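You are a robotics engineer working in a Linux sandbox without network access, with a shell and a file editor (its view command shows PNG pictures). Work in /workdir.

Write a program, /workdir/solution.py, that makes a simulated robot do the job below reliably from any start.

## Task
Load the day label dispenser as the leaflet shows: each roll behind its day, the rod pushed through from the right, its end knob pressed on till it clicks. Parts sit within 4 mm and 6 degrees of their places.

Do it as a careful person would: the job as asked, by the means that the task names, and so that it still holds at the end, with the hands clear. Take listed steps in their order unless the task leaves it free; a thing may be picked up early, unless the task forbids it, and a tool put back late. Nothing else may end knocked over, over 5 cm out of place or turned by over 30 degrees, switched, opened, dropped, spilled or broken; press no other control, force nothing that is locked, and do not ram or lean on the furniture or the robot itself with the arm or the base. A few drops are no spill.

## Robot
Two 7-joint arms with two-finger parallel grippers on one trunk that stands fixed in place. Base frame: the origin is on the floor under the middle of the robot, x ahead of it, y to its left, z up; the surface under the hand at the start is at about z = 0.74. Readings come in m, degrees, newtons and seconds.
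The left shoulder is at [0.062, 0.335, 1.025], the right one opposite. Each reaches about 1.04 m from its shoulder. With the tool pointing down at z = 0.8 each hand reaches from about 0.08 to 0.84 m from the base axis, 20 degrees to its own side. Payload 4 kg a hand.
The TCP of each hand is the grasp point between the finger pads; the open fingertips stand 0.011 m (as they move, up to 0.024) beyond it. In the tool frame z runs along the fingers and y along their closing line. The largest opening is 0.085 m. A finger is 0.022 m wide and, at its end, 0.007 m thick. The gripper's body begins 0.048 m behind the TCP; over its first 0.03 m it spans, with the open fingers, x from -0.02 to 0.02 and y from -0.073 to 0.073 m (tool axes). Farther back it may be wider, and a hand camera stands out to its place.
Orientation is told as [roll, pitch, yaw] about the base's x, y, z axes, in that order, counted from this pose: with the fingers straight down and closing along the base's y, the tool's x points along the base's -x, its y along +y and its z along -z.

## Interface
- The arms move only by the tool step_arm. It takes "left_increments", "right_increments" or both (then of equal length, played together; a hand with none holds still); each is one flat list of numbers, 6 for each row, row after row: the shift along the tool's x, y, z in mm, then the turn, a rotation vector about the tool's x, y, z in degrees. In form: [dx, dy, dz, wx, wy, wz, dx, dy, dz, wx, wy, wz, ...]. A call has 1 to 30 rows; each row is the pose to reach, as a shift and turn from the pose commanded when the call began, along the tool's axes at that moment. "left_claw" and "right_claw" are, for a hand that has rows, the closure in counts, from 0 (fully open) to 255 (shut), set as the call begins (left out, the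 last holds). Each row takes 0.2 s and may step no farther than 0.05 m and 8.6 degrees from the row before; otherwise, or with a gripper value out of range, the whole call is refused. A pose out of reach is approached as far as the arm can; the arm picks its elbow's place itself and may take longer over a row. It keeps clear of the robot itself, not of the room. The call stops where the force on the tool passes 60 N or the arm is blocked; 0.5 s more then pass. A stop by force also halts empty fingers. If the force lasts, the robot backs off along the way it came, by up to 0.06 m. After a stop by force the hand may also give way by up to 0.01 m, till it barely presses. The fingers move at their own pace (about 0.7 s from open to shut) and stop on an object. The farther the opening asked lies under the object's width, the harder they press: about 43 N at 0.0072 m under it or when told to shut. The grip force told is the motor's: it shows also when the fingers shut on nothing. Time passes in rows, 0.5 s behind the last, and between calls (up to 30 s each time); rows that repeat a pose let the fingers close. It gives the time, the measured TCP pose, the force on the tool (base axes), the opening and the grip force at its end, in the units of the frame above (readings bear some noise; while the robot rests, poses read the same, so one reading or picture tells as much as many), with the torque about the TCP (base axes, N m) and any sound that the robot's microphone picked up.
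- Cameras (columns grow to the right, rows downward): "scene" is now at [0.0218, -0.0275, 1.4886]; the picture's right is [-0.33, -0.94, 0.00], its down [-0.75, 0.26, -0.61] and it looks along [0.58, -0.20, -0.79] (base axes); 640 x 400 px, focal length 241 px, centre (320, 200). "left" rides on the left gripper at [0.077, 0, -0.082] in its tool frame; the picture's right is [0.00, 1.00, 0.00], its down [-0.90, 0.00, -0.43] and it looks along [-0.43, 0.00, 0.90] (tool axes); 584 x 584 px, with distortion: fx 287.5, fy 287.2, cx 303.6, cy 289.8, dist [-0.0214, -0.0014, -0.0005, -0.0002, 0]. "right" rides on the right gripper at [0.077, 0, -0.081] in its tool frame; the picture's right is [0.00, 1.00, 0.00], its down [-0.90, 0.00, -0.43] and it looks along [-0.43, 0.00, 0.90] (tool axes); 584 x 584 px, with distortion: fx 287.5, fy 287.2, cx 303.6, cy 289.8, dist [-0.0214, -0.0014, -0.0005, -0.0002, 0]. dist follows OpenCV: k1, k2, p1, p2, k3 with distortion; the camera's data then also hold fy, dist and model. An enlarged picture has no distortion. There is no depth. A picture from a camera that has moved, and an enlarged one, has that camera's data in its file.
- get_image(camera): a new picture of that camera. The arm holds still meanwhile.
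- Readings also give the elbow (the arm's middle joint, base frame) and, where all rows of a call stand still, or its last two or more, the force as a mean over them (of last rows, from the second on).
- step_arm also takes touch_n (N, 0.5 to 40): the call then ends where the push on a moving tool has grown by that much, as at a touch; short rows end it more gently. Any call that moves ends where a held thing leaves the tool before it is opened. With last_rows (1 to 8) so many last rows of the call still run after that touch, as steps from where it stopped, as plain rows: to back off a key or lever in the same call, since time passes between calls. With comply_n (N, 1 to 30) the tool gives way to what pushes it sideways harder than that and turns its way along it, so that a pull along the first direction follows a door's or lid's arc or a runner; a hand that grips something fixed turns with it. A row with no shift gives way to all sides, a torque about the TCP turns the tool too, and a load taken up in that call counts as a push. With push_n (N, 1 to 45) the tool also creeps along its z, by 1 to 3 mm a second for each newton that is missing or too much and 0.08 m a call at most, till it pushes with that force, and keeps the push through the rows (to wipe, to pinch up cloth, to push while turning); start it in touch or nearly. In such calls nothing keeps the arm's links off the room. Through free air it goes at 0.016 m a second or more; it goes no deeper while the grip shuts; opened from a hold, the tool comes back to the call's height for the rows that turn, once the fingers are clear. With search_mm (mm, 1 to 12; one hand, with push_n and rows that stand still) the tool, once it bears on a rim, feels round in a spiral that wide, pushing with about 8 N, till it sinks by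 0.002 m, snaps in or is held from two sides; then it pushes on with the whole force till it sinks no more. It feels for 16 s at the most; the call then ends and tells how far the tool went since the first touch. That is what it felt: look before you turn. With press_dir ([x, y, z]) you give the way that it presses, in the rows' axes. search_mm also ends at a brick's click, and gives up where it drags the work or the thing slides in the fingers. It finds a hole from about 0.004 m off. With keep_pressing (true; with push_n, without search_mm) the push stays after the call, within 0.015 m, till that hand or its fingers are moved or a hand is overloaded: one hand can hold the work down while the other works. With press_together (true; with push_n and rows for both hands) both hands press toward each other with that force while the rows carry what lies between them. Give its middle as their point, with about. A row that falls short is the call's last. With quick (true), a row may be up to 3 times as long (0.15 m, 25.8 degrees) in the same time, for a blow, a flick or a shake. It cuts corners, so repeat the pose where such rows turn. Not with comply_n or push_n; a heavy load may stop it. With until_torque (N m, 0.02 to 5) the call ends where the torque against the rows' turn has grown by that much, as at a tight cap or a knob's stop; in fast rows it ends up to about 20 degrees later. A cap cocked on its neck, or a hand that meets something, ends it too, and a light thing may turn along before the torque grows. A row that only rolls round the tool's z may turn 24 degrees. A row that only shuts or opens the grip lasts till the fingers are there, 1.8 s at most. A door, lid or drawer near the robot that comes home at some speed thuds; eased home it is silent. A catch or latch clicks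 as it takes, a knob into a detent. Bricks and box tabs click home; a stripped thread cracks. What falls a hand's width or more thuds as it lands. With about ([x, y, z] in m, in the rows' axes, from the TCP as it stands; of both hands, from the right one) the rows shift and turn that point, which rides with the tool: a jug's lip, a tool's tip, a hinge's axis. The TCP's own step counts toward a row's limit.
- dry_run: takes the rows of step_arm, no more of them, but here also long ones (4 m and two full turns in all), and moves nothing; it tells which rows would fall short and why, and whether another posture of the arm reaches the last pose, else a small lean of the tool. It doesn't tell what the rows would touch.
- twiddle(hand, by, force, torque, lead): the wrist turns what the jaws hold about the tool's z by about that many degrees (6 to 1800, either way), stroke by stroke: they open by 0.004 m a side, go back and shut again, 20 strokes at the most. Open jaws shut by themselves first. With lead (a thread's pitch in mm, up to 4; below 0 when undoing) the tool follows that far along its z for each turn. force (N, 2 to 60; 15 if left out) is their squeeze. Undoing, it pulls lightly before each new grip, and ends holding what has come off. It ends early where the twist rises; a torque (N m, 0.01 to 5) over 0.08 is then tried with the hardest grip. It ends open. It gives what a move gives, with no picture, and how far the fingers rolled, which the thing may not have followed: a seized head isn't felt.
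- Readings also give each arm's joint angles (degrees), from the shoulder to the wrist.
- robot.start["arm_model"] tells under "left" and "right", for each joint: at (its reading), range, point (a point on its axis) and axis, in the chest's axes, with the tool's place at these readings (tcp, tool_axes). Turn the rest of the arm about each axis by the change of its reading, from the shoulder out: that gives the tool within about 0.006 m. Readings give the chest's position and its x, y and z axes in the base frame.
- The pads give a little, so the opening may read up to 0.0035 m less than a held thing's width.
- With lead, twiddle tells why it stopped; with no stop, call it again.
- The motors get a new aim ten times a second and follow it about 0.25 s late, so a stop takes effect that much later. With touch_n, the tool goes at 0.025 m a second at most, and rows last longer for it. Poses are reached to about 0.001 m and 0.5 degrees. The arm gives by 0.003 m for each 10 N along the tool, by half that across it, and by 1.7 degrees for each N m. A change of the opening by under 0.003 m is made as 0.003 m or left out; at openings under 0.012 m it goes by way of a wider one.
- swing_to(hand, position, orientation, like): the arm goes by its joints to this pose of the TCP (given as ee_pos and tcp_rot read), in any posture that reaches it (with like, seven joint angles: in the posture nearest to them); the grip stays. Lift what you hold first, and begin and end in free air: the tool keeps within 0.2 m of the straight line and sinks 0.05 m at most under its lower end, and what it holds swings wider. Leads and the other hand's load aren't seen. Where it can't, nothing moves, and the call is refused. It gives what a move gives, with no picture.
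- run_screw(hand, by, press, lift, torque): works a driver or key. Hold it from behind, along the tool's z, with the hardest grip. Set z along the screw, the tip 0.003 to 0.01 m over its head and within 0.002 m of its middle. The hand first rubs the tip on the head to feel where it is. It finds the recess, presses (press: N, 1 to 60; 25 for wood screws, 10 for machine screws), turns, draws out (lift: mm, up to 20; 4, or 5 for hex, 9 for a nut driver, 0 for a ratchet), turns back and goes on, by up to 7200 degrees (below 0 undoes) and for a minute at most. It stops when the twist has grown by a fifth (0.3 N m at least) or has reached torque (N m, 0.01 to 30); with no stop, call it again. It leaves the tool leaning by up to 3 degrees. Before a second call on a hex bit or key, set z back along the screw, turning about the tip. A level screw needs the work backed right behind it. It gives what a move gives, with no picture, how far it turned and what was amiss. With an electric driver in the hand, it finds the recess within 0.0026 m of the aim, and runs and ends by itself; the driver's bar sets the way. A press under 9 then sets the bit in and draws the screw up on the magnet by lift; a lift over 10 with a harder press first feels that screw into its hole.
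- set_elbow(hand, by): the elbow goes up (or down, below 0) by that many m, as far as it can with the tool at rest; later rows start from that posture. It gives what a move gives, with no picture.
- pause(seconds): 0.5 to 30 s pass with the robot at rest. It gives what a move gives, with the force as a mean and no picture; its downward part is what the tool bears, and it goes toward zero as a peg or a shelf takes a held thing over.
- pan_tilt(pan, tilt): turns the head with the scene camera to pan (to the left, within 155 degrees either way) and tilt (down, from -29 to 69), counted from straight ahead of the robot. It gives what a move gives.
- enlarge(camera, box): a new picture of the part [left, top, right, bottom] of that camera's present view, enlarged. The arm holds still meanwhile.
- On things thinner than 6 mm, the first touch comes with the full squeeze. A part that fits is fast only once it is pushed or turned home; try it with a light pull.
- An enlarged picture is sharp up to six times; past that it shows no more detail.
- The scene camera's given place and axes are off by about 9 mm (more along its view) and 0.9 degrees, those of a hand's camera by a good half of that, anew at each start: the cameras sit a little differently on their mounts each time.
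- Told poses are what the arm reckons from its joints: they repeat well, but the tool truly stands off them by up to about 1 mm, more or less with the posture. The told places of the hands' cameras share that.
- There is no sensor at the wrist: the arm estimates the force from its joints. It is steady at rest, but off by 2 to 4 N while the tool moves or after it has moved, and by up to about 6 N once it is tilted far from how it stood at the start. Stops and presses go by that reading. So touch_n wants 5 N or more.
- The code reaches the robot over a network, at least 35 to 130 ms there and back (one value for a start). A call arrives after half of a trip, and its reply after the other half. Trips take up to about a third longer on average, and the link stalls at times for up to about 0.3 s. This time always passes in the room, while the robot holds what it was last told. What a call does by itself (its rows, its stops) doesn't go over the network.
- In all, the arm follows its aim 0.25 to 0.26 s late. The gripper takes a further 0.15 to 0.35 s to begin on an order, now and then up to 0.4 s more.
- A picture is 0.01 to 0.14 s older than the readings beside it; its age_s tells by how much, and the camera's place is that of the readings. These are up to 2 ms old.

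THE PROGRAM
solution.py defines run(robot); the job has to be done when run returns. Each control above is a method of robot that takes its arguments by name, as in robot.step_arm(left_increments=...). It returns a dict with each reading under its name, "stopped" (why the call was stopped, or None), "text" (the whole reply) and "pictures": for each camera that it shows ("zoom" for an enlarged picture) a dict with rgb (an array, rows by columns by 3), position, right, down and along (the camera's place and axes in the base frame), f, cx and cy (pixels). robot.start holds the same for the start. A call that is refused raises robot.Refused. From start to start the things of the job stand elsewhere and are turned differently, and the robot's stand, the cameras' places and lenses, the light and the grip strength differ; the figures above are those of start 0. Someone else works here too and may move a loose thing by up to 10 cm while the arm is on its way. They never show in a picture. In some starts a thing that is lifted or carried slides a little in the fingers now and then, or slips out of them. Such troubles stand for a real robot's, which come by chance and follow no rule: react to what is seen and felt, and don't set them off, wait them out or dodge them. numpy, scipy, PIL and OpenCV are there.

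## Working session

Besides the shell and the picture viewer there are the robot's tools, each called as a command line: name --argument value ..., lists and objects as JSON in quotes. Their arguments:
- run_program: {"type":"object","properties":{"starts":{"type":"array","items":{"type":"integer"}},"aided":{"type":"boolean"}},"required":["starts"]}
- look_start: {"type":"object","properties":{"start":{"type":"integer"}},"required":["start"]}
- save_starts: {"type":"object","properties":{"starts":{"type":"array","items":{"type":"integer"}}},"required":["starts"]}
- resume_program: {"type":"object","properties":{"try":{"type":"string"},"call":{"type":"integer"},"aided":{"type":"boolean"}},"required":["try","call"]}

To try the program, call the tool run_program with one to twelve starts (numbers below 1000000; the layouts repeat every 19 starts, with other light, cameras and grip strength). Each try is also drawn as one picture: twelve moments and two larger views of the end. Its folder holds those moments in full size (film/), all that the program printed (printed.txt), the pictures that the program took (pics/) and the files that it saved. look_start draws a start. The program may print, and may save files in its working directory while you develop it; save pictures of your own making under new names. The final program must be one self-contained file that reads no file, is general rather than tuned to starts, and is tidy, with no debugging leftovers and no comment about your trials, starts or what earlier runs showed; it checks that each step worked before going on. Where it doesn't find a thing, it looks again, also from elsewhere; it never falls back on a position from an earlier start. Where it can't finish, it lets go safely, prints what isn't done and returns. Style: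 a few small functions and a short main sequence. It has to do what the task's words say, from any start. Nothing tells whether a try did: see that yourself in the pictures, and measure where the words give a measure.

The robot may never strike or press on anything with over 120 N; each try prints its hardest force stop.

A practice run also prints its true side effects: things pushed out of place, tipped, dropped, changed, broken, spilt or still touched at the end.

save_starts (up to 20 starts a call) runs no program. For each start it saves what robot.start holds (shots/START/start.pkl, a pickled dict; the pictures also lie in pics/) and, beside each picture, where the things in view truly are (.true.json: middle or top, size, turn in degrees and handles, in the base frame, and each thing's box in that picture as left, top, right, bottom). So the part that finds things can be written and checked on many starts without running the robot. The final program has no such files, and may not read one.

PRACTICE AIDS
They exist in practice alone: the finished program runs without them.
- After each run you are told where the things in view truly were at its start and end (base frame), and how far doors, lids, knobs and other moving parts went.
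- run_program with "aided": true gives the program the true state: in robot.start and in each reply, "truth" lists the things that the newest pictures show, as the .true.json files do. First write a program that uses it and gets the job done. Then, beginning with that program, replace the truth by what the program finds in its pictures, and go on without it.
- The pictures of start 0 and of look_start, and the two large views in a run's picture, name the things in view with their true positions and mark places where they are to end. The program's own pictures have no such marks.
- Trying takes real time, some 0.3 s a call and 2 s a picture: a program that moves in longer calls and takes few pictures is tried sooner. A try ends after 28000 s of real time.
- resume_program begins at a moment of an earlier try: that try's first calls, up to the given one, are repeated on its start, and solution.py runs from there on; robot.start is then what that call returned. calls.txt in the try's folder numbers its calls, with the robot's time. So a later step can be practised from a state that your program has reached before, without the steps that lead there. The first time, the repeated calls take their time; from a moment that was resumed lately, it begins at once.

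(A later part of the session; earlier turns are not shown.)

```bash
cd /workdir && ls && wc -l dev/*.py && cat mk.sh && cat dev/core.py dev/hand.py
```

```text
__pycache__
cal4.pkl
cal4b.pkl
col.py
dev
dv.py
g0.py
g1.py
g2.py
g3.py
jumps.py
lane.py
lay.py
ld.py
lib0.py
m1.py
m2.py
m3.py
mk.sh
mont.py
old
pic.py
pics
reach.py
runs
shots
solution.py
start0
t.py
t1.py
t10.py
t2.py
t3.py
t4.py
t5.py
t6.py
t7.py
t8.py
t9.py
tab.py
top.py
tr.py
   56 dev/core.py
   95 dev/dbg.py
  107 dev/hand.py
  351 dev/job.py
  150 dev/job0.py
    6 dev/t.py
  251 dev/vis.py
 1016 total
cd /workdir; cat dev/core.py dev/vis.py dev/hand.py dev/job.py dev/dbg.py $1 > solution.py; python -m py_compile solution.py && wc -l solution.py
"""Loads the day label dispenser: dividers, rolls, rod, end knob.

Lengths are in mm, angles in degrees, poses are 4 x 4 matrices. The dispenser's frame lies on the table under the middle
of the rod, with x away from the day strip and y toward Monday. Every round part has its axis along its own y.
"""
from copy import copy
from dataclasses import dataclass
from itertools import product

import cv2
import numpy as np
from numpy.linalg import inv, norm
from scipy.ndimage import gaussian_filter1d
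from scipy.optimize import least_squares
from scipy.spatial.transform import Rotation

TABLE = 740.0
DOWN = np.diag([-1.0, 1.0, -1.0, 1.0])


class Unfinished(Exception):
    pass


# ---------------------------------------------------------------- poses

def shift(x=0.0, y=0.0, z=0.0):
    T = np.eye(4)
    T[:3, 3] = x, y, z
    return T


def turn(x=0.0, y=0.0, z=0.0):
    T = np.eye(4)
    T[:3, :3] = Rotation.from_rotvec([x, y, z], degrees=True).as_matrix()
    return T


def twist(v):
    return shift(*v[:3]) @ turn(*v[3:6])


def untwist(T):
    return np.r_[T[:3, 3], Rotation.from_matrix(T[:3, :3]).as_rotvec(degrees=True)]


def apply(T, points):
    return np.asarray(points, float) @ T[:3, :3].T + T[:3, 3]


def heading(T):
    return np.degrees(np.arctan2(-T[0, 1], T[1, 1]))


def apart(A, B):
    return norm(A[:3, 3] - B[:3, 3])


# ---------------------------------------------------------------- hands

class Hand:
    def __init__(self, robot, name):
        self.robot, self.name = robot, name
        self.side = 1 if name == "left" else -1
        self.shoulder = np.array([62.0, 335.0 * self.side, 1025.0])
        self.rest = shift(380, 440 * self.side, 980) @ turn(z=180) @ DOWN
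        self.read(robot.pause(seconds=0.5))
        self.whole = View(robot.get_image(camera=name)["pictures"][name])
        self.lens = inv(self.pose) @ self.whole.told
        self.mount = np.eye(4)
        self.part, self.held = None, None

    def read(self, reply):
        self.reply = reply
        angles = Rotation.from_euler("xyz", reply[self.name + "_tcp_rot"], degrees=True).as_rotvec(degrees=True)
        self.aim = self.pose = twist(np.r_[1000 * np.array(reply[self.name + "_ee_pos"]), angles]) @ DOWN
        self.opening = 1000 * reply[self.name + "_opening"]

    def reaches(self, T):
        return norm(apply(T, [0, 0, -310]) - self.shoulder) < 715

    def play(self, path, width=None, **options):
        """Goes through the poses, a row for each; False if it was stopped."""
        if width is not None:
            options[self.name + "_claw"] = int(np.clip(3 * (85 - width), 0, 255))
        for i in range(0, len(path), 30):
            rows = [float(v) for T in path[i:i + 30] for v in untwist(inv(self.aim) @ T)]
            self.read(self.robot.step_arm(**{self.name + "_increments": rows}, **options))
            if self.reply["stopped"]:
                return False
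            goal = path[i:i + 30][-1]
            if apart(goal, self.pose) < 2.5:
                self.aim = goal @ twist(0.3 * untwist(inv(goal) @ self.pose))
        return True

    def move(self, *poses, step=40.0, **options):
        path = []
        for last, goal in zip((self.aim,) + poses, poses):
            way = untwist(inv(last) @ goal)
            n = int(max(norm(way[:3]) / step, norm(way[3:]) / 8.0)) + 1
            path += [last @ twist(way * (i + 1) / n) for i in range(n)]
        return self.play(path, **options)

    def grip(self, width):
        self.read(self.robot.step_arm(**{self.name + "_increments": [0.0] * 6, self.name + "_claw": int(3 * (85 - width))}))

    def travel(self, goal, **options):
        """Up, over all that stands on the table, and down to the goal."""
        clear = TABLE + 125 + (self.part.hang if self.part else 0)
        up, over = (shift(z=max(clear - T[2, 3], 0)) @ T for T in (self.pose, goal))
        middle = [shift(*(up + over)[:3, 3] / 2) @ turn(z=180) @ DOWN] if norm(untwist(inv(up) @ over)[3:]) > 130 else []
        return self.move(up, *middle, over, goal, **options)

    def park(self):
        if apart(self.pose, self.rest) > 10:
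            self.travel(self.rest)

    def unwind(self):
        self.read(self.robot.swing_to(hand=self.name, position=list(self.rest[:3, 3] / 1000), orientation=[0, 0, 180],
                                      like=[0, 20, 0, 90, 0, 70, 0]))

    def vantage(self, target, distance, spin=180, lean=0):
        """A pose in reach from which the camera looks down on the target."""
        way = target[:2] - self.shoulder[:2]
        axis = np.array([way[1], -way[0]]) / norm(way)
        for angle in range(lean, 60, 3):
            T = shift(*target) @ turn(*angle * axis) @ turn(z=spin) @ DOWN @ shift(0.15 * distance, 0, -distance) @ shift(*-self.lens[:3, 3])
            T[2, 3] = max(T[2, 3], TABLE + 125 + (self.part.hang if self.part else 0))
            if self.reaches(T):
                break
        return T

    def look(self, points=None, margin=10):
        """A picture from the hand's camera, enlarged round the points if any are given."""
        if points is None:
            picture = self.robot.get_image(camera=self.name)["pictures"][self.name]
        else:
            around = (points[:, None] + box(*[(-margin, margin)] * 3)).reshape(-1, 3)
            uv = self.whole.project(around, self.pose @ self.lens @ self.mount).clip(0, self.whole.size)
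            half = max(np.ptp(uv, axis=0).max() / 2, 48)
            middle = ((uv.min(0) + uv.max(0)) / 2).clip(half, self.whole.size - half)
            picture = self.robot.enlarge(camera=self.name, box=[int(v) for v in np.r_[middle - half, middle + half]])["pictures"]["zoom"]
        return View(picture, self.mount).without(gripper(self.opening), self.pose)

    def survey(self, points=None):
        """Like look, but without what the hand holds."""
        view = self.look(points)
        return view.without(self.part.bodies, self.pose @ self.held) if self.part else view

    def holding(self, T):
        """The hand's pose that puts the held part at T."""
        return T @ inv(self.held)

    def short_of(self, T, way):
        return (T - self.pose @ self.held)[:3, 3] @ way

    def feed(self, T, way, step, force=7):
        """Pushes the held part along the way to T for as long as it keeps going; gives how far short it stays."""
        before, short = np.inf, self.short_of(T, way)
        while 0.7 < short < before - 1.5:
            self.move(self.holding(T), step=step, touch_n=force)
            before, short = short, self.short_of(T, way)
        return short
```

```bash
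cd /workdir && cat dev/vis.py
```

```text
# ---------------------------------------------------------------- shapes

def box(xs, ys, zs):
    return np.array(list(product(xs, ys, zs)), float)


def lathe(*rings):
    """A body that is round about y, from the (y, radius) of its rings."""
    return np.array([[r * np.cos(a), y, r * np.sin(a)] for y, r in rings for a in np.arange(24) * np.pi / 12])


def bay(i):
    return (3 - i) * 31.0


def tips(width):
    """How far the fingertips stand beyond the TCP."""
    return np.interp(width, [0, 25, 52, 69, 85], [24.2, 23.9, 20.8, 16.6, 11])


def gripper(width):
    """The fingers and the body as convex pieces in the tool's frame."""
    tip, y = tips(width), width / 2
    joint = box((-15, 15), (y + 1, y + 20), [tip - 40])
    side = [np.r_[joint, box((-12, 12), (y - 1, y + 9), [tip + 1])], np.r_[joint, box((-21, 21), (12, 76), [-75])]]
    return side + [body * [1, -1, 1] for body in side] + [box((-38, 38), (-45, 45), (-78, -68))]


DAYS = {"Monday": (220, 1.1), "Tuesday": (48, 1.35), "Wednesday": (1, 1.15), "Thursday": (21, 0.62),
        "Friday": (133, 0.85), "Saturday": (25, 1.35), "Sunday": None}
STRIP = [box((-60.6, -41.4), (bay(i) - 13.9, bay(i) + 13.9), [10.4]) for i in range(7)]
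STRIP_CORNERS = box((-63, -39), (-112, 112), [10.4])
TUB = box((-38, 38), (-113, 113), (10, 33))
DISPENSER = [box((-67, 46), (-115, 115), (0, 12)), box((-39, 39), (-115, 115), (0, 60))]
DIVIDER = [np.r_[box((-32.5, 32.5), (-1.5, 1.5), (-66, -8)), box((-13, 13), (-1.5, 1.5), [10])]]
DIVIDER_EDGE = [np.r_[box([32.5], (-1.5, 1.5), (-66, -8)), box([19], (-1.5, 1.5), [4.5])]]
ROLL = [lathe((-12, 25.8), (12, 25.8))]
KNOB = [lathe((-13, 12), (11, 12), (13, 10))]
ROD = [lathe((-13, 9.5), (-11, 11.5), (13, 11.5)), lathe((13, 5), (252, 5), (253, 4))]
BUSH = [lathe((0, 12))]


# ---------------------------------------------------------------- pictures

class View:
    def __init__(self, picture, mount=np.eye(4)):
        self.told = shift(*1000 * picture["position"])
        axes = np.stack([picture["right"], picture["down"], picture["along"]], 1)
        self.told[:3, :3] = Rotation.from_matrix(axes).as_matrix()
        self.pose = self.told @ mount
        self.f = np.array([picture["f"], picture.get("fy", picture["f"])])
        self.centre = np.array([picture["cx"], picture["cy"]]) - 0.5
        self.dist = np.array(picture.get("dist", np.zeros(5)), float)
        self.rgb = picture["rgb"].astype(np.float32)
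        self.size = np.array(self.rgb.shape[1::-1])
        self.free = np.ones(self.rgb.shape[:2], np.uint8)

    def project(self, points, pose=None):
        q = apply(inv(self.pose if pose is None else pose), points)
        x, y = np.moveaxis(np.clip(q[..., :2] / np.maximum(q[..., 2:], 1.0), -2.5, 2.5), -1, 0)
        k1, k2, p1, p2, _ = self.dist
        r = x * x + y * y
        s = 1 + r * (k1 + r * k2)
        bent = [x * s + 2 * p1 * x * y + p2 * (r + 2 * x * x), y * s + p1 * (r + 2 * y * y) + 2 * p2 * x * y]
        return self.centre + self.f * np.stack(bent, -1)

    def without(self, bodies, T=np.eye(4)):
        """This view with all that lies behind the convex bodies left out."""
        view = copy(self)
        view.free = self.free.copy()
        for body in bodies:
            cv2.fillConvexPoly(view.free, cv2.convexHull(self.project(apply(T, body)).round().astype(np.int32)), 0)
        return view

    def shows(self, uv):
        return cv2.remap(self.free, np.atleast_3d(uv).reshape(len(uv), -1, 2).astype(np.float32), None, cv2.INTER_NEAREST).reshape(uv.shape[:-1]) > 0

    def sample(self, uv):
        return cv2.remap(self.rgb, uv.astype(np.float32), None, cv2.INTER_LINEAR, borderMode=cv2.BORDER_REPLICATE)


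def outline(view, body, T):
    """Points round a convex body's silhouette, with the outward normals that it has there in the picture."""
    uv = view.project(apply(T, body))
    a = cv2.convexHull(uv.astype(np.float32), returnPoints=False)[:, 0]
    b = np.roll(a, -1)
    length = norm(uv[b] - uv[a], axis=1)
    counts = np.where(length > 8, np.maximum(length * np.ptp(body, axis=0).max() ** 0.5 * 8 / length.sum(), 3), 1).astype(int)
    side = np.repeat(np.arange(len(a)), counts)
    t = np.concatenate([(np.arange(n) + 1) / (n + 1) for n in counts])[:, None]
    normal = (uv[b] - uv[a])[:, ::-1] * [1, -1] / (length[:, None] + 1e-9)
    return body[a[side]] * (1 - t) + body[b[side]] * t, normal[side]


def match(view, bodies, T, reach, sign):
    """For each point of the outline the nearest strong edge within reach; sign is 1 for bodies darker than their surround."""
    points, normal = (np.concatenate(part) for part in zip(*(outline(view, body, T) for body in bodies)))
    uv = view.project(apply(T, points))
    seen = view.shows(uv)
    points, uv, normal = points[seen], uv[seen], normal[seen]
    scale = view.f[0] / np.maximum(apply(inv(view.pose) @ T, points)[:, 2], 20)
    if not len(points):
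        return points, uv, normal, scale, scale
    span = np.maximum(reach * scale, 1.5)
    steps = np.arange(-np.ceil(span.max()) - 3, np.ceil(span.max()) + 3.1, 0.5)
    line = uv[:, None] + steps[:, None] * normal[:, None]
    profile = sum(view.sample(line + k * normal[:, None, ::-1] * [1, -1]) for k in (-1.5, 0, 1.5)) / 3
    slope = 2 * gaussian_filter1d(profile, 1.6, axis=1, order=1) / (profile.mean((1, 2), keepdims=True) + 20)
    strength = (slope * sign).max(2) if sign else norm(slope, axis=2)
    crest = (strength >= np.roll(strength, 1, 1)) & (strength > np.roll(strength, -1, 1)) & (np.abs(steps) <= span[:, None])
    merit = crest * np.clip(strength - 0.015, 0, 0.25) ** 0.5 * np.exp(-(steps / span[:, None]) ** 2)
    k = merit.argmax(1).clip(1, len(steps) - 2)
    a, b, c = (strength[np.arange(len(k)), k + d] for d in (-1, 0, 1))
    offset = steps[k] + 0.25 * np.clip((a - c) / (a - 2 * b + c - 1e-9), -2, 2)
    return points, uv + offset[:, None] * normal, normal, scale, merit.max(1)


def fit(view, bodies, T, slack, reaches=(4, 2.5, 1.5, 1), sign=0):
    """The pose near T at which the bodies' outline lies on the picture's edges, and the share of the outline that does."""
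    slack = np.r_[slack, 0.3]
    free, start, v = np.flatnonzero(slack), T, np.zeros(7)
    for reach in reaches:
        points, uv, normal, scale, merit = match(view, bodies, T, reach, sign)

        def misses(values):
            v[free] = values
            pixels = ((view.project(apply(start @ twist(v), points)) - uv) * normal).sum(1) + v[6]
            return (pixels / np.maximum(scale, 1.5))[merit > 0]

        def cost(values):
            e = misses(values) / (0.25 * reach)
            return np.r_[np.sign(e) * np.sqrt(np.log1p(e * e)), values / slack[free]]

        miss = misses(least_squares(cost, v[free], method="lm", xtol=1e-3, ftol=1e-4).x)
        T = start @ twist(v)
    return T, (np.abs(miss) < 0.5).sum() / max(len(points), 25)


def best(fits):
    return max(fits, key=lambda found: found[1], default=(None, 0))


def contrast(view, bodies, T, reach, sign):
    merit = match(view, bodies, T, reach, sign)[4]
    return merit.sum() / max(len(merit), 25)


def best_fit(view, bodies, guesses, slack, sign=0):
    starts = sorted(guesses, key=lambda T: -contrast(view, bodies, T, 3, sign))[:3]
    fits = (fit(view, bodies, T, slack, sign=sign) for T in starts)
    return max(fits, key=lambda found: found[1] + contrast(view, bodies, found[0], 1, sign))


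GRID = np.stack(np.meshgrid(np.arange(200.0, 1000, 2.5), np.arange(-720.0, 720, 2.5), indexing="ij"), -1)


def plan(view, height):
    """The picture of the table top laid flat at that height, in colours relative to the table's."""
    uv = view.project(np.dstack([GRID, np.full(GRID.shape[:2], TABLE + height)]))
    rgb, seen = view.sample(uv), view.shows(uv)
    grey = rgb[seen].mean(1)
    rgb /= np.median(rgb[seen][grey >= np.median(grey)], 0)
    soft = cv2.blur(rgb, (5, 5))
    bare = seen & (np.ptp(soft, axis=2) < 0.07 * soft.mean(2)) & (soft.mean(2) > 0.7)
    patches = cv2.findContours(bare.astype(np.uint8), cv2.RETR_EXTERNAL, cv2.CHAIN_APPROX_SIMPLE)[0]
    top = np.zeros(seen.shape, np.uint8)
    for contour in sorted(patches, key=cv2.contourArea)[-1:]:
        cv2.fillConvexPoly(top, cv2.convexHull(contour), 1)
    return np.where((seen & (top > 0))[..., None], rgb, 1.0).astype(np.float32)


def likeness(rgb, colour):
    hue, sat, val = np.moveaxis(cv2.cvtColor(rgb, cv2.COLOR_RGB2HSV), -1, 0)
    if colour is None:
        return np.clip((0.55 - val) / 0.2, 0, 1) * np.clip((0.4 - sat) / 0.15, 0, 1)
    off = (hue - colour[0] + 180) % 360 - 180
    return np.exp(-(off / 14) ** 2 - (np.log((val + 0.01) / colour[1]) / 0.55) ** 2) * np.clip((sat - 0.25) / 0.2, 0, 1)


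def patch(rgb, colour, width):
    """How much of a colour lies in a patch of that width, less the most that lies in any patch next to it."""
    n = round(width / 2.5)
    like = cv2.GaussianBlur(likeness(rgb, colour), (0, 0), n / 4)
    return like - cv2.dilate(like, cv2.circle(np.zeros((2 * n + 1, 2 * n + 1), np.uint8), (n, n), n, 1))


def peaks(maps, spots, yaws, count):
    """The poses at which each spot lies highest on its map."""
    top, top_yaw = np.full(GRID.shape[:2], -9.0), np.zeros(GRID.shape[:2])
    for yaw in yaws:
        total = sum(cv2.warpAffine(image, np.array([[1, 0, -y], [0, 1, -x]]), image.shape[::-1])
                    for image, (x, y, _) in zip(maps, apply(turn(z=yaw), spots) / 2.5))
        top_yaw[total > top] = yaw
        top = np.maximum(top, total)
    found, highest = [], top.max()
    while len(found) < count and top.max() > 0.3 * highest:
        i, j = np.unravel_index(top.argmax(), top.shape)
        found.append(shift(*GRID[i, j], TABLE) @ turn(z=top_yaw[i, j]))
        cv2.circle(top, (int(j), int(i)), 5, -9, -1)
    return found


def fit_strip(view, T, slack=(5, 5, 1, 0, 0, 3)):
    return fit(view.without([TUB], T), STRIP, T, slack, (6, 4, 3, 2, 1), 1)


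def find_dispenser(view, slack=(10, 10, 5, 1, 1, 5)):
    rgb = plan(view, 10)
    maps = [cv2.blur(likeness(rgb, colour), (11, 11)) for colour in DAYS.values()]
    return best(fit_strip(view, T @ shift(51), slack) for T in peaks(maps, [[0, bay(i), 0] for i in range(7)], range(0, 360, 3), 4))


def find_patches(view, colour, width, height):
    return [T @ shift(z=height) for T in peaks([patch(plan(view, height), colour, width)], [[0, 0, 0]], [0], 4)]


def find_stand(view):
    dark = likeness(plan(view, 8), None)
    bar = cv2.blur(dark, (25, 25)) - cv2.blur(dark, (51, 51))
    return peaks([bar] * 7, [[0, y, 0] for y in range(-105, 106, 35)], range(-90, 90, 3), 1)


def day_at(view, T):
    """The day whose colour prevails on the roll at T."""
    near = norm(GRID - T[:2, 3], axis=2) < 13
    rgb = plan(view, T[2, 3] - TABLE + 12)[near][None]
    return max(DAYS, key=lambda day: likeness(rgb, DAYS[day]).sum())


def fit_divider(view, guesses, slack):
    """Like best_fit, but an empty place on the dark stand doesn't count."""
    T, support = best_fit(view, DIVIDER, guesses, slack, -1)
    face = view.sample(view.project(apply(T, box((-20, 20), [0], (-55, -45))))[None]).mean(2)
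    return T, support * (face.mean() > 0.38 * np.percentile(view.rgb, 80))


def fit_held_divider(view, T):
    """The camera sees a held divider edge-on: its sides, and its outermost corner against the dark dispenser."""
    T, support = fit(view, DIVIDER_EDGE, T, (0, 1, 0, 0.5, 0, 0), sign=-1)
    corner = -66 if apply(inv(T), view.pose[:3, 3])[0] > 32.5 else -8
    slides = np.arange(-15, 15, 0.1)
    level = view.sample(view.project(apply(T, box(32.3 + slides, [0], [corner])))[None])[0].mean(1)
    return T @ shift(slides[gaussian_filter1d(level, 2, order=1).argmin()]), support


def roll_from(view, T):
    """A roll with the rims of the face that it turns to the camera."""
    y = 12 * np.sign(apply(inv(T), view.pose[:3, 3])[1])
    return ROLL + [lathe((y, 25.8)), lathe((y, 14))]
```

```bash
cd /workdir && cat dev/job.py dev/dbg.py
```

```text
# ---------------------------------------------------------------- the parts

@dataclass(eq=False)
class Part:
    name: str
    bodies: list
    seat: np.ndarray
    width: float
    gape: float
    squeeze: float
    hang: float
    pose: np.ndarray = None

    def corners(self, T):
        return apply(T, np.concatenate(self.bodies))


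def all_parts():
    dividers = [Part("divider", DIVIDER, shift(0, bay(i + 0.5), 76), 3, 23, 0, 70) for i in range(6)]
    rolls = [Part(day, ROLL, shift(0, bay(i), 35.5), 51, 71, 44, 15) for i, day in enumerate(DAYS)]
    return dividers, rolls, Part("rod", ROD, shift(0, -126, 38), 23, 39, 0, 0), Part("knob", KNOB, shift(0, 126, 38), 24, 35, 0, 0)


def grasp(hand, part, lean):
    """The hand's pose in the part's frame; the more it leans, the less deep it goes, to keep off the part's rest."""
    if part.bodies is DIVIDER:
        return turn(y=-lean) @ turn(z=180) @ DOWN @ shift(z=2)
    back, tilt, depth, room = (0, 0, 14, 30) if part.bodies is ROLL else (3.5, 25, 9, 23) if part.bodies is ROD else (3, 0, 6, 11)
    depth = np.clip(room - (part.gape / 2 + 7) * np.sin(np.radians(lean)) - 11 * np.sin(np.radians(tilt)), 3, depth)
    return (shift(y=back * hand.side) @ turn(y=-lean) @ turn(x=-tilt * hand.side) @ turn(z=180 + 90 * hand.side)
            @ DOWN @ shift(z=depth - tips(part.width)))


def least_lean(hand, part, *poses):
    fits = (lean for lean in range(0, 45, 3) if all(hand.reaches(T @ grasp(hand, part, lean) @ shift(z=z)) for T in poses for z in (0, -50)))
    return next(fits, 45)


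def forward(T):
    return T if abs(heading(T)) < 90 else T @ turn(z=180)


HOPS = sorted(product((0, -1.3, 1.3), repeat=2), key=norm) + [(0, -2.6), (2.6, 0), (0, 2.6), (-2.6, 0)]
CALIBRATION = [(-50, 0, 320, 180, 0), (-50, 90, 240, 180, 0), (-50, -90, 240, 180, 0), (-50, 0, 190, 180, 0), (-50, 0, 260, 180, 28),
               (-160, 0, 220, 90, 0), (0, 0, 220, 90, 0), (-50, 0, 260, 90, 28), (-50, 0, 330, 135, 0), (-50, 0, 330, 225, 0),
               (-160, 0, 220, 270, 0), (0, 0, 220, 270, 0), (-50, 0, 260, 270, 28)]
LEVEL = (6, 6, 2, 0, 0, 8)
VIEWPOINTS = [(-10, -230), (-10, 200), (-150, 150), (100, -300), (100, 250), (-150, -300), (-50, 0), (-50, 450), (-50, -480)]


class Job:
    def __init__(self, robot):
        self.robot = robot
        self.hands = self.left, self.right = Hand(robot, "left"), Hand(robot, "right")
        self.dividers, self.rolls, self.rod, self.knob = all_parts()
        self.waiting = self.dividers + self.rolls + [self.rod, self.knob]
        self.base = shift(580, 0, TABLE)

    def call(self, hand):
        """Gives the hand the table to itself."""
        for other in self.hands:
            if other is not hand and not other.part:
                other.park()
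        return hand

    def overlook(self, hands, first=None):
        """Yields a hand and its view from one high place after another, beginning near the first."""
        spots = [self.base[:3, 3] + [x, y, 0] for x, y in VIEWPOINTS]
        for spot in spots if first is None else [np.r_[first[:2, 3], TABLE]] + spots:
            hand = self.call(min(hands, key=lambda h: norm(spot - h.shoulder)))
            hand.travel(hand.vantage(spot, 440))
            yield hand, hand.survey()

    def seek_dispenser(self, hands):
        for hand, view in self.overlook(hands, self.base):
            T, support = find_dispenser(view)
            log('seek D', support, T)
            if support > 0.65:
                self.base = shift(*T[:2, 3], TABLE) @ turn(z=heading(T))
                return
        raise Unfinished("the dispenser is nowhere to be seen")

    def sight(self, hand, spin=180):
        """Measures the dispenser with the hand that is to work on it."""
        for _ in range(3):
            hand.travel(hand.vantage(apply(self.base, [-51, 0, 10]), 220, spin + heading(forward(self.base))))
            T, support = fit_strip(hand.survey(apply(self.base, STRIP_CORNERS)), self.base)
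            log('sight', hand.name, support, T)
            if support > 0.7:
                self.base = T
                return
            self.seek_dispenser([hand])
        raise Unfinished("the dispenser can't be measured")

    def calibrate(self, hand):
        """Finds how the camera sits on the hand from views of the day strip."""
        seen = []
        for x, y, distance, spin, lean in CALIBRATION:
            hand.travel(hand.vantage(apply(self.base, [x, y, 10]), distance, spin, lean))
            view = hand.look(apply(self.base, STRIP_CORNERS), 20)
            T, support = best([fit_strip(view, self.base, (10, 10, 10, 1, 1, 3)), find_dispenser(view)])
            _cal.append((hand.name, (x, y, distance, spin, lean), support, view.told, view.f, view.centre, view.project(apply(T, STRIP_CORNERS)), self.base))
            if support > 0.85:
                seen.append((view, view.project(apply(T, STRIP_CORNERS))))

        def misses(v):
            corners = apply(self.base @ twist([*v[6:9], 0, 0, v[9]]), STRIP_CORNERS)
            errors = [(view.project(corners, view.told @ twist(v[:6])) - uv).ravel() * 220 / view.f[0] / 0.3 for view, uv in seen]
            return np.concatenate(errors + [v[:6] / [5, 5, 5, 0.5, 0.5, 0.5], [self.base[2, 3] + v[8] - TABLE]])

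        found = least_squares(misses, np.zeros(10), loss='soft_l1')
        log('mount', hand.name, found.x, found.fun.std())
        if len(seen) < 4 or found.fun.std() > 1.2:
            return False
        hand.mount, self.base = twist(found.x[:6]), self.base @ twist([*found.x[6:9], 0, 0, found.x[9]])
        return True

    def prepare(self):
        T, support = best(find_dispenser(View(self.robot.start["pictures"][hand.name])) for hand in self.hands)
        for hand in self.hands:
            hand.unwind()
        if support > 0.65:
            self.base = shift(*T[:2, 3], TABLE) @ turn(z=heading(T))
        else:
            self.seek_dispenser(self.hands)
        for hand in self.hands:
            for _ in range(3):
                if self.calibrate(self.call(hand)):
                    break
                self.seek_dispenser([hand])
            else:
                raise Unfinished("the cameras can't be calibrated")

    # ------------------------------------------------------------ finding

    def spot_dividers(self, hand, view, parts):
        for stand in find_stand(view):
            close = hand.survey(apply(stand, box((-35, 35), (-145, 145), (0, 84))))
            fits = [fit_divider(close, [stand @ shift(x, y + dy, 74) for x in (-14, -7, 0, 7) for dy in range(0, 42, 3)], LEVEL)
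                    for y in range(-147, 147, 42)]
            log('dividers', [(T, q) for T, q in fits])
            poses = sorted((T for T, support in fits if support > 0.55), key=lambda T: -T[1, 3])
            poses = [T for i, T in enumerate(poses) if not i or apart(T, poses[i - 1]) > 20]
            for part, T in zip(parts, poses):
                part.pose = T

    def spot(self, hand, view, part):
        colour, width, height, yaws = ((None, 24, 27, range(0, 360, 2)) if part is self.rod else
                                       (DAYS["Wednesday"], 24, 20, range(0, 360, 15)) if part is self.knob else
                                       (DAYS[part.name], 48, 33.5, range(-90, 90, 15)))
        for spot in find_patches(view, colour, width, height):
            T, _ = best_fit(view, part.bodies, [spot @ turn(z=yaw) for yaw in yaws], LEVEL)
            if part.bodies is ROLL and day_at(view, T) != part.name:
                continue
            close = hand.survey(np.r_[part.corners(T), part.corners(spot)])
            offsets = range(-12, 13, 4) if part.bodies is ROLL else [0]
            guesses = [T] + [spot @ shift(x, y) @ turn(z=yaw) for x in offsets for y in offsets for yaw in yaws if part is not self.rod]
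            T, support = best_fit(close, part.bodies, guesses, LEVEL)
            log('spot', part.name, support, T)
            if support > 0.72:
                part.pose = forward(T) if part.bodies is ROLL else T
                return

    def seek(self, wanted, hands, first=None):
        """Looks about until it knows where the wanted part is, and notes the others of its kind on the way."""
        for hand, view in self.overlook(hands, first):
            view = view.without(DISPENSER, self.base)
            kin = [part for part in self.waiting if part.bodies is wanted.bodies]
            if wanted.bodies is DIVIDER:
                self.spot_dividers(hand, view, kin)
            else:
                for part in kin:
                    if part.pose is None:
                        self.spot(hand, view, part)
            if wanted.pose is not None:
                return
        raise Unfinished(f"the {wanted.name} is nowhere to be seen")

    # ------------------------------------------------------------ handling

    def pick(self, part, hands):
        """Takes the part with the hand that has to lean the least, and gives that hand."""
        last = None
        for _ in range(4):
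            if part.pose is None:
                self.seek(part, hands, last if last is not None else self.base @ shift(-10, -230 if part.bodies is DIVIDER or part.bodies is ROD else 200))
            last, part.pose = part.pose, None
            ends = [last, self.base @ part.seat] if part.bodies is DIVIDER else [last]
            hand = self.call(min(hands, key=lambda h: (least_lean(h, part, self.base @ part.seat) + least_lean(h, part, last), norm(last[:3, 3] - h.shoulder))))
            H = grasp(hand, part, least_lean(hand, part, *ends))
            hand.travel(last @ H @ shift(z=-50), width=part.gape)
            view = hand.look(apply(last, part.bodies[0]) if part is not self.rod else part.corners(last))
            guesses = [last @ twist([x, y, 0, 0, 0, a]) for x in (-4, 0, 4) for y in range(-6, 7, 2) for a in (-4, 0, 4)]
            slack = (4, 4, 1, 0, 0, 4)
            bodies = roll_from(view, last) if part.bodies is ROLL else part.bodies
            T, support = fit_divider(view, guesses, slack) if part.bodies is DIVIDER else best_fit(view, bodies, guesses, slack)
            log('hover', part.name, hand.name, support, T, inv(last) @ T)
            if support < 0.7:
                continue
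            hand.move(T @ H @ shift(z=-35))
            hand.move(T @ H, step=5, touch_n=8)
            if apart(hand.pose, T @ H) < 3:
                hand.grip(part.squeeze)
                log('grip', hand.opening, inv(T @ H) @ hand.pose)
                if abs(hand.opening - part.width) < 1.2:
                    hand.part, hand.held = part, inv(hand.pose) @ T
                    hand.move(shift(z=20) @ hand.pose, step=8)
                    return hand
                hand.grip(part.gape)
            hand.move(hand.pose @ shift(z=-50), step=15)
        raise Unfinished(f"the {part.name} can't be picked up")

    def regard(self, hand):
        """Measures how the part sits in the fingers."""
        part, T = hand.part, hand.pose @ hand.held
        if part.bodies is DIVIDER:
            found, support = fit_held_divider(hand.look(apply(T, DIVIDER_EDGE[0]), 20), T)
        elif part.bodies is ROD:
            view = hand.look(part.corners(T))
            head, _ = best_fit(view, ROD[:1], [T @ shift(0, y, z) for y in (-4, 0, 4) for z in (-4, 0, 4)], (0.5, 2, 2, 1, 0, 0))
            found, support = best_fit(view, ROD, [head @ turn(a, 0, b) for a in np.arange(-8, 4, 0.5) for b in (-0.6, 0, 0.6)], (0.5, 1, 1, 2, 0, 1))
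        else:
            guesses = [T @ shift(0, y, z) for y in (-5, 0, 5) for z in (-5, 0, 5)]
            view = hand.look(part.corners(T))
            found, support = best_fit(view, roll_from(view, T) if part.bodies is ROLL else part.bodies, guesses, (0.5, 4, 4, 4, 0, 0.5))
        log('held', part.name, support, hand.opening, inv(T) @ found)
        if support > 0.55:
            hand.held = inv(hand.pose) @ found
        return abs(hand.opening - part.width) < 2

    def seat_for(self, hand, part, *also):
        """Where the held part belongs, a round one rolled about its axis as the arm's reach asks."""
        seat = self.base @ part.seat
        if part.bodies is DIVIDER:
            return seat
        wanted = seat @ grasp(hand, part, least_lean(hand, part, seat, *also))
        return seat @ turn(y=untwist(inv(seat) @ wanted @ hand.held)[4])

    def release(self, hand):
        hand.grip(hand.part.width + (10 if hand.part.bodies is not ROLL else 6))
        hand.part = None
        hand.move(hand.pose @ shift(z=-45), step=12)

    def lower(self, hand, part):
        """Lowers a divider into its slot or a roll into its bay."""
        above, entry = (25, 15) if part.bodies is DIVIDER else (82, 68)
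        down = np.array([0, 0, -1.0])
        for _ in range(1):
            self.sight(hand, 180 if part.bodies is DIVIDER else 180 + 90 * hand.side)
            seat = self.seat_for(hand, part)
            hand.travel(hand.holding(shift(z=above + 3) @ seat))
            if not self.regard(hand):
                return False
            if part.bodies is ROLL:
                ends = apply(inv(self.base) @ hand.holding(seat), box((-11, 11), (-32, 32), [tips(part.width)]))
                seat = shift(z=max(32.5 - ends[:, 2].min(), 0)) @ seat
            for hop in HOPS:
                aim = shift(*self.base[:3, :2] @ hop) @ seat
                hand.move(hand.holding(shift(z=above) @ aim))
                short = hand.feed(shift(z=entry) @ aim, down, 2)
                log('hop', hop, short, inv(self.base @ part.seat) @ hand.pose @ hand.held)
                if short < 2:
                    short = hand.feed(aim, down, 4)
                    log('lower', part.name, short, inv(self.base @ part.seat) @ hand.pose @ hand.held)
                    if short < 3:
                        self.release(hand)
                        return True
        raise Unfinished(f"the {part.name} doesn't go into its place")

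    def load(self, part):
        for _ in range(3):
            hand = self.pick(part, self.hands)
            if self.lower(hand, part):
                self.waiting.remove(part)
                return
            hand.part = None
        raise Unfinished(f"the {part.name} keeps slipping")

    def thread(self):
        hand = self.call(self.right)
        self.sight(hand)
        self.pick(self.rod, [hand])
        way = self.base[:3, 1]
        seat = self.seat_for(hand, self.rod, self.base @ self.rod.seat @ shift(y=-250))
        hand.travel(hand.holding(shift(*self.base[:3, :3] @ [24, -252, 0]) @ seat))
        self.regard(hand)
        bush = self.base @ shift(0, -113, 38)
        T, support = best_fit(hand.look(apply(bush, BUSH[0]), 15), BUSH, [bush @ shift(x, 0, z) for x in range(-9, 10, 3) for z in range(-6, 7, 3)], (3, 0, 3, 0, 0, 0), 1)
        log('bush', support, inv(bush) @ T)
        seat = shift(*(T - bush)[:3, 3]) @ seat
        hand.move(hand.holding(shift(*-246 * way) @ seat), step=10)
        hand.look(apply(bush, BUSH[0]), 15)
        short = hand.feed(shift(*-228 * way) @ seat, way, 1.5)
        log('rod entry', short)
        if short < 3:
            short = hand.feed(seat, way, 4)
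            log('rod', short, inv(seat) @ hand.pose @ hand.held)
        if short > 3:
            raise Unfinished('rod')

    def cap(self):
        hand = self.pick(self.knob, [self.left])
        self.sight(hand, 270)
        way = -self.base[:3, 1]
        seat = self.seat_for(hand, self.knob)
        hand.travel(hand.holding(shift(*-24 * way) @ seat))
        self.regard(hand)
        hand.move(hand.holding(shift(*-18 * way) @ seat), step=10)
        short = hand.feed(seat, way, 1.5)
        log('touch', short, inv(seat) @ hand.pose @ hand.held)
        if short > 4:
            raise Unfinished('knob')
        for pressed in range(1, 30):
            reply = self.pinch(way, 1.2)
            if "snap" in str(reply.get("heard")) or np.dot(reply["left_wrist_force"], way) < -36:
                break
        log('press', pressed, reply.get("heard"), inv(seat) @ hand.pose @ hand.held, np.array(reply['left_wrist_force']), np.array(reply['right_wrist_force']))
        reply = self.pinch(way, -1.2 * pressed - 2)
        log('eased', np.array(reply['left_wrist_force']), np.array(reply['right_wrist_force']))
        self.release(hand)
        self.release(self.right)

    def pinch(self, way, distance):
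        """Moves both hands toward each other."""
        count = int(abs(distance) / 4) + 1
        reply = self.robot.step_arm(**{hand.name + "_increments": [float(v) for i in range(count) for v in
                                       np.r_[hand.pose[:3, :3].T @ way * hand.side * distance * (i + 1) / count, 0, 0, 0]] for hand in self.hands})
        for hand in self.hands:
            hand.read(reply)
        return reply


def run(robot):
    job = Job(robot)
    try:
        _state['job'] = job
        job.prepare()
        _keep(job)
        for part in job.dividers + job.rolls:
            job.load(part)
            _keep(job)
        job.thread()
        _keep(job)
        job.cap()
        job.sight(job.call(job.left))
        for hand in job.hands:
            hand.park()
    except Unfinished as reason:
        print("Not finished:", reason)


# ---- development only
_state = {'reply': None, 'n': 0}


def _fmt(v):
    if isinstance(v, np.ndarray) and v.shape == (4, 4):
        return _fmt(untwist(v))
    if isinstance(v, (np.ndarray, list, tuple)):
        return '[' + ' '.join(_fmt(x) for x in v) + ']'
    if isinstance(v, (float, np.floating)):
        return f'{v:.2f}' if abs(v) < 1.5 else f'{v:.1f}'
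    return str(v)


_logfile = open('log.txt', 'w')


def log(*a):
    print(_state['n'], *map(_fmt, a), file=_logfile, flush=True)


class _Spy:
    def __init__(self, robot):
        self.robot, self.start, self.Refused = robot, robot.start, robot.Refused
        self.last = {}

    def __getattr__(self, name):
        def call(**k):
            r = getattr(self.robot, name)(**k)
            _state['n'] += 1
            if r.get('stopped') and ('touch_n' not in k or 'touch' not in r['stopped'] and 'force' not in r['stopped']):
                log('STOP', name, r['stopped'][:200])
            for line in r['text'].splitlines():
                if any(w in line.lower() for w in ('sound', 'click', 'thud', 'heard')):
                    log('SOUND', line[:200])
            _watch(r)
            if name in ('enlarge', 'get_image') and r.get('truth'):
                print(_state['n'], [(t['name'], t['centre'], t['yaw'], t['tilt']) for t in r['truth']], file=_truthfile, flush=True)
            return r
        return call


_truthfile = open('truth.txt', 'w')
_run = run


def run(robot):
    _run(_Spy(robot))


def _keep(job):
    import pickle
    parts = job.dividers + job.rolls + [job.rod, job.knob]
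    state = dict(base=job.base, mounts=[h.mount for h in job.hands], held=[h.held for h in job.hands],
                 part=[parts.index(h.part) if h.part else None for h in job.hands], poses=[p.pose for p in parts],
                 waiting=[parts.index(p) for p in job.waiting])
    pickle.dump(state, open(f"state{_state['n']:03d}.pkl", 'wb'))
    pickle.dump(_cal, open('cal.pkl', 'wb'))


def _restore(robot, path):
    import pickle
    state = pickle.load(open(path, 'rb'))
    job = Job(robot)
    parts = job.dividers + job.rolls + [job.rod, job.knob]
    job.base, job.waiting = state['base'], [parts[i] for i in state['waiting']]
    for h, m, held, i in zip(job.hands, state['mounts'], state['held'], state['part']):
        h.mount, h.held, h.part = m, held, None if i is None else parts[i]
    for p, T in zip(parts, state['poses']):
        p.pose = T
    return job


_cal = []


def _watch(r):
    job = _state.get('job')
    for hand in job.hands if job and r.get('truth') and 'left_ee_pos' in r else ():
        if hand.part:
            probe = copy(hand)
            probe.read(r)
            T = probe.pose @ hand.held
            mid = apply(T, [0, 0, -28] if hand.part.bodies is DIVIDER else [0, 120, 0] if hand.part.bodies is ROD else [0, 0, 0])
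            kind = {'divider': 'roll divider', 'rod': 'dispenser rod'}.get(hand.part.name, hand.part.name.lower())
            near = [t for t in r['truth'] if kind in t['name'] and 'pad' not in t['name'] and 'rest' not in t['name']]
            if near:
                t = min(near, key=lambda t: norm(1000 * np.array(t['centre']) - mid))
                off = 1000 * np.array(t['centre']) - mid
                last = _state.get(hand.name, np.zeros(3))
                if norm(off) > 4 and norm(off - last) > 3:
                    log('TRUE', hand.part.name, 'off', off, 'at', 1000 * np.array(t['centre']), t['yaw'], t['tilt'], probe.opening)
                _state[hand.name] = off
```

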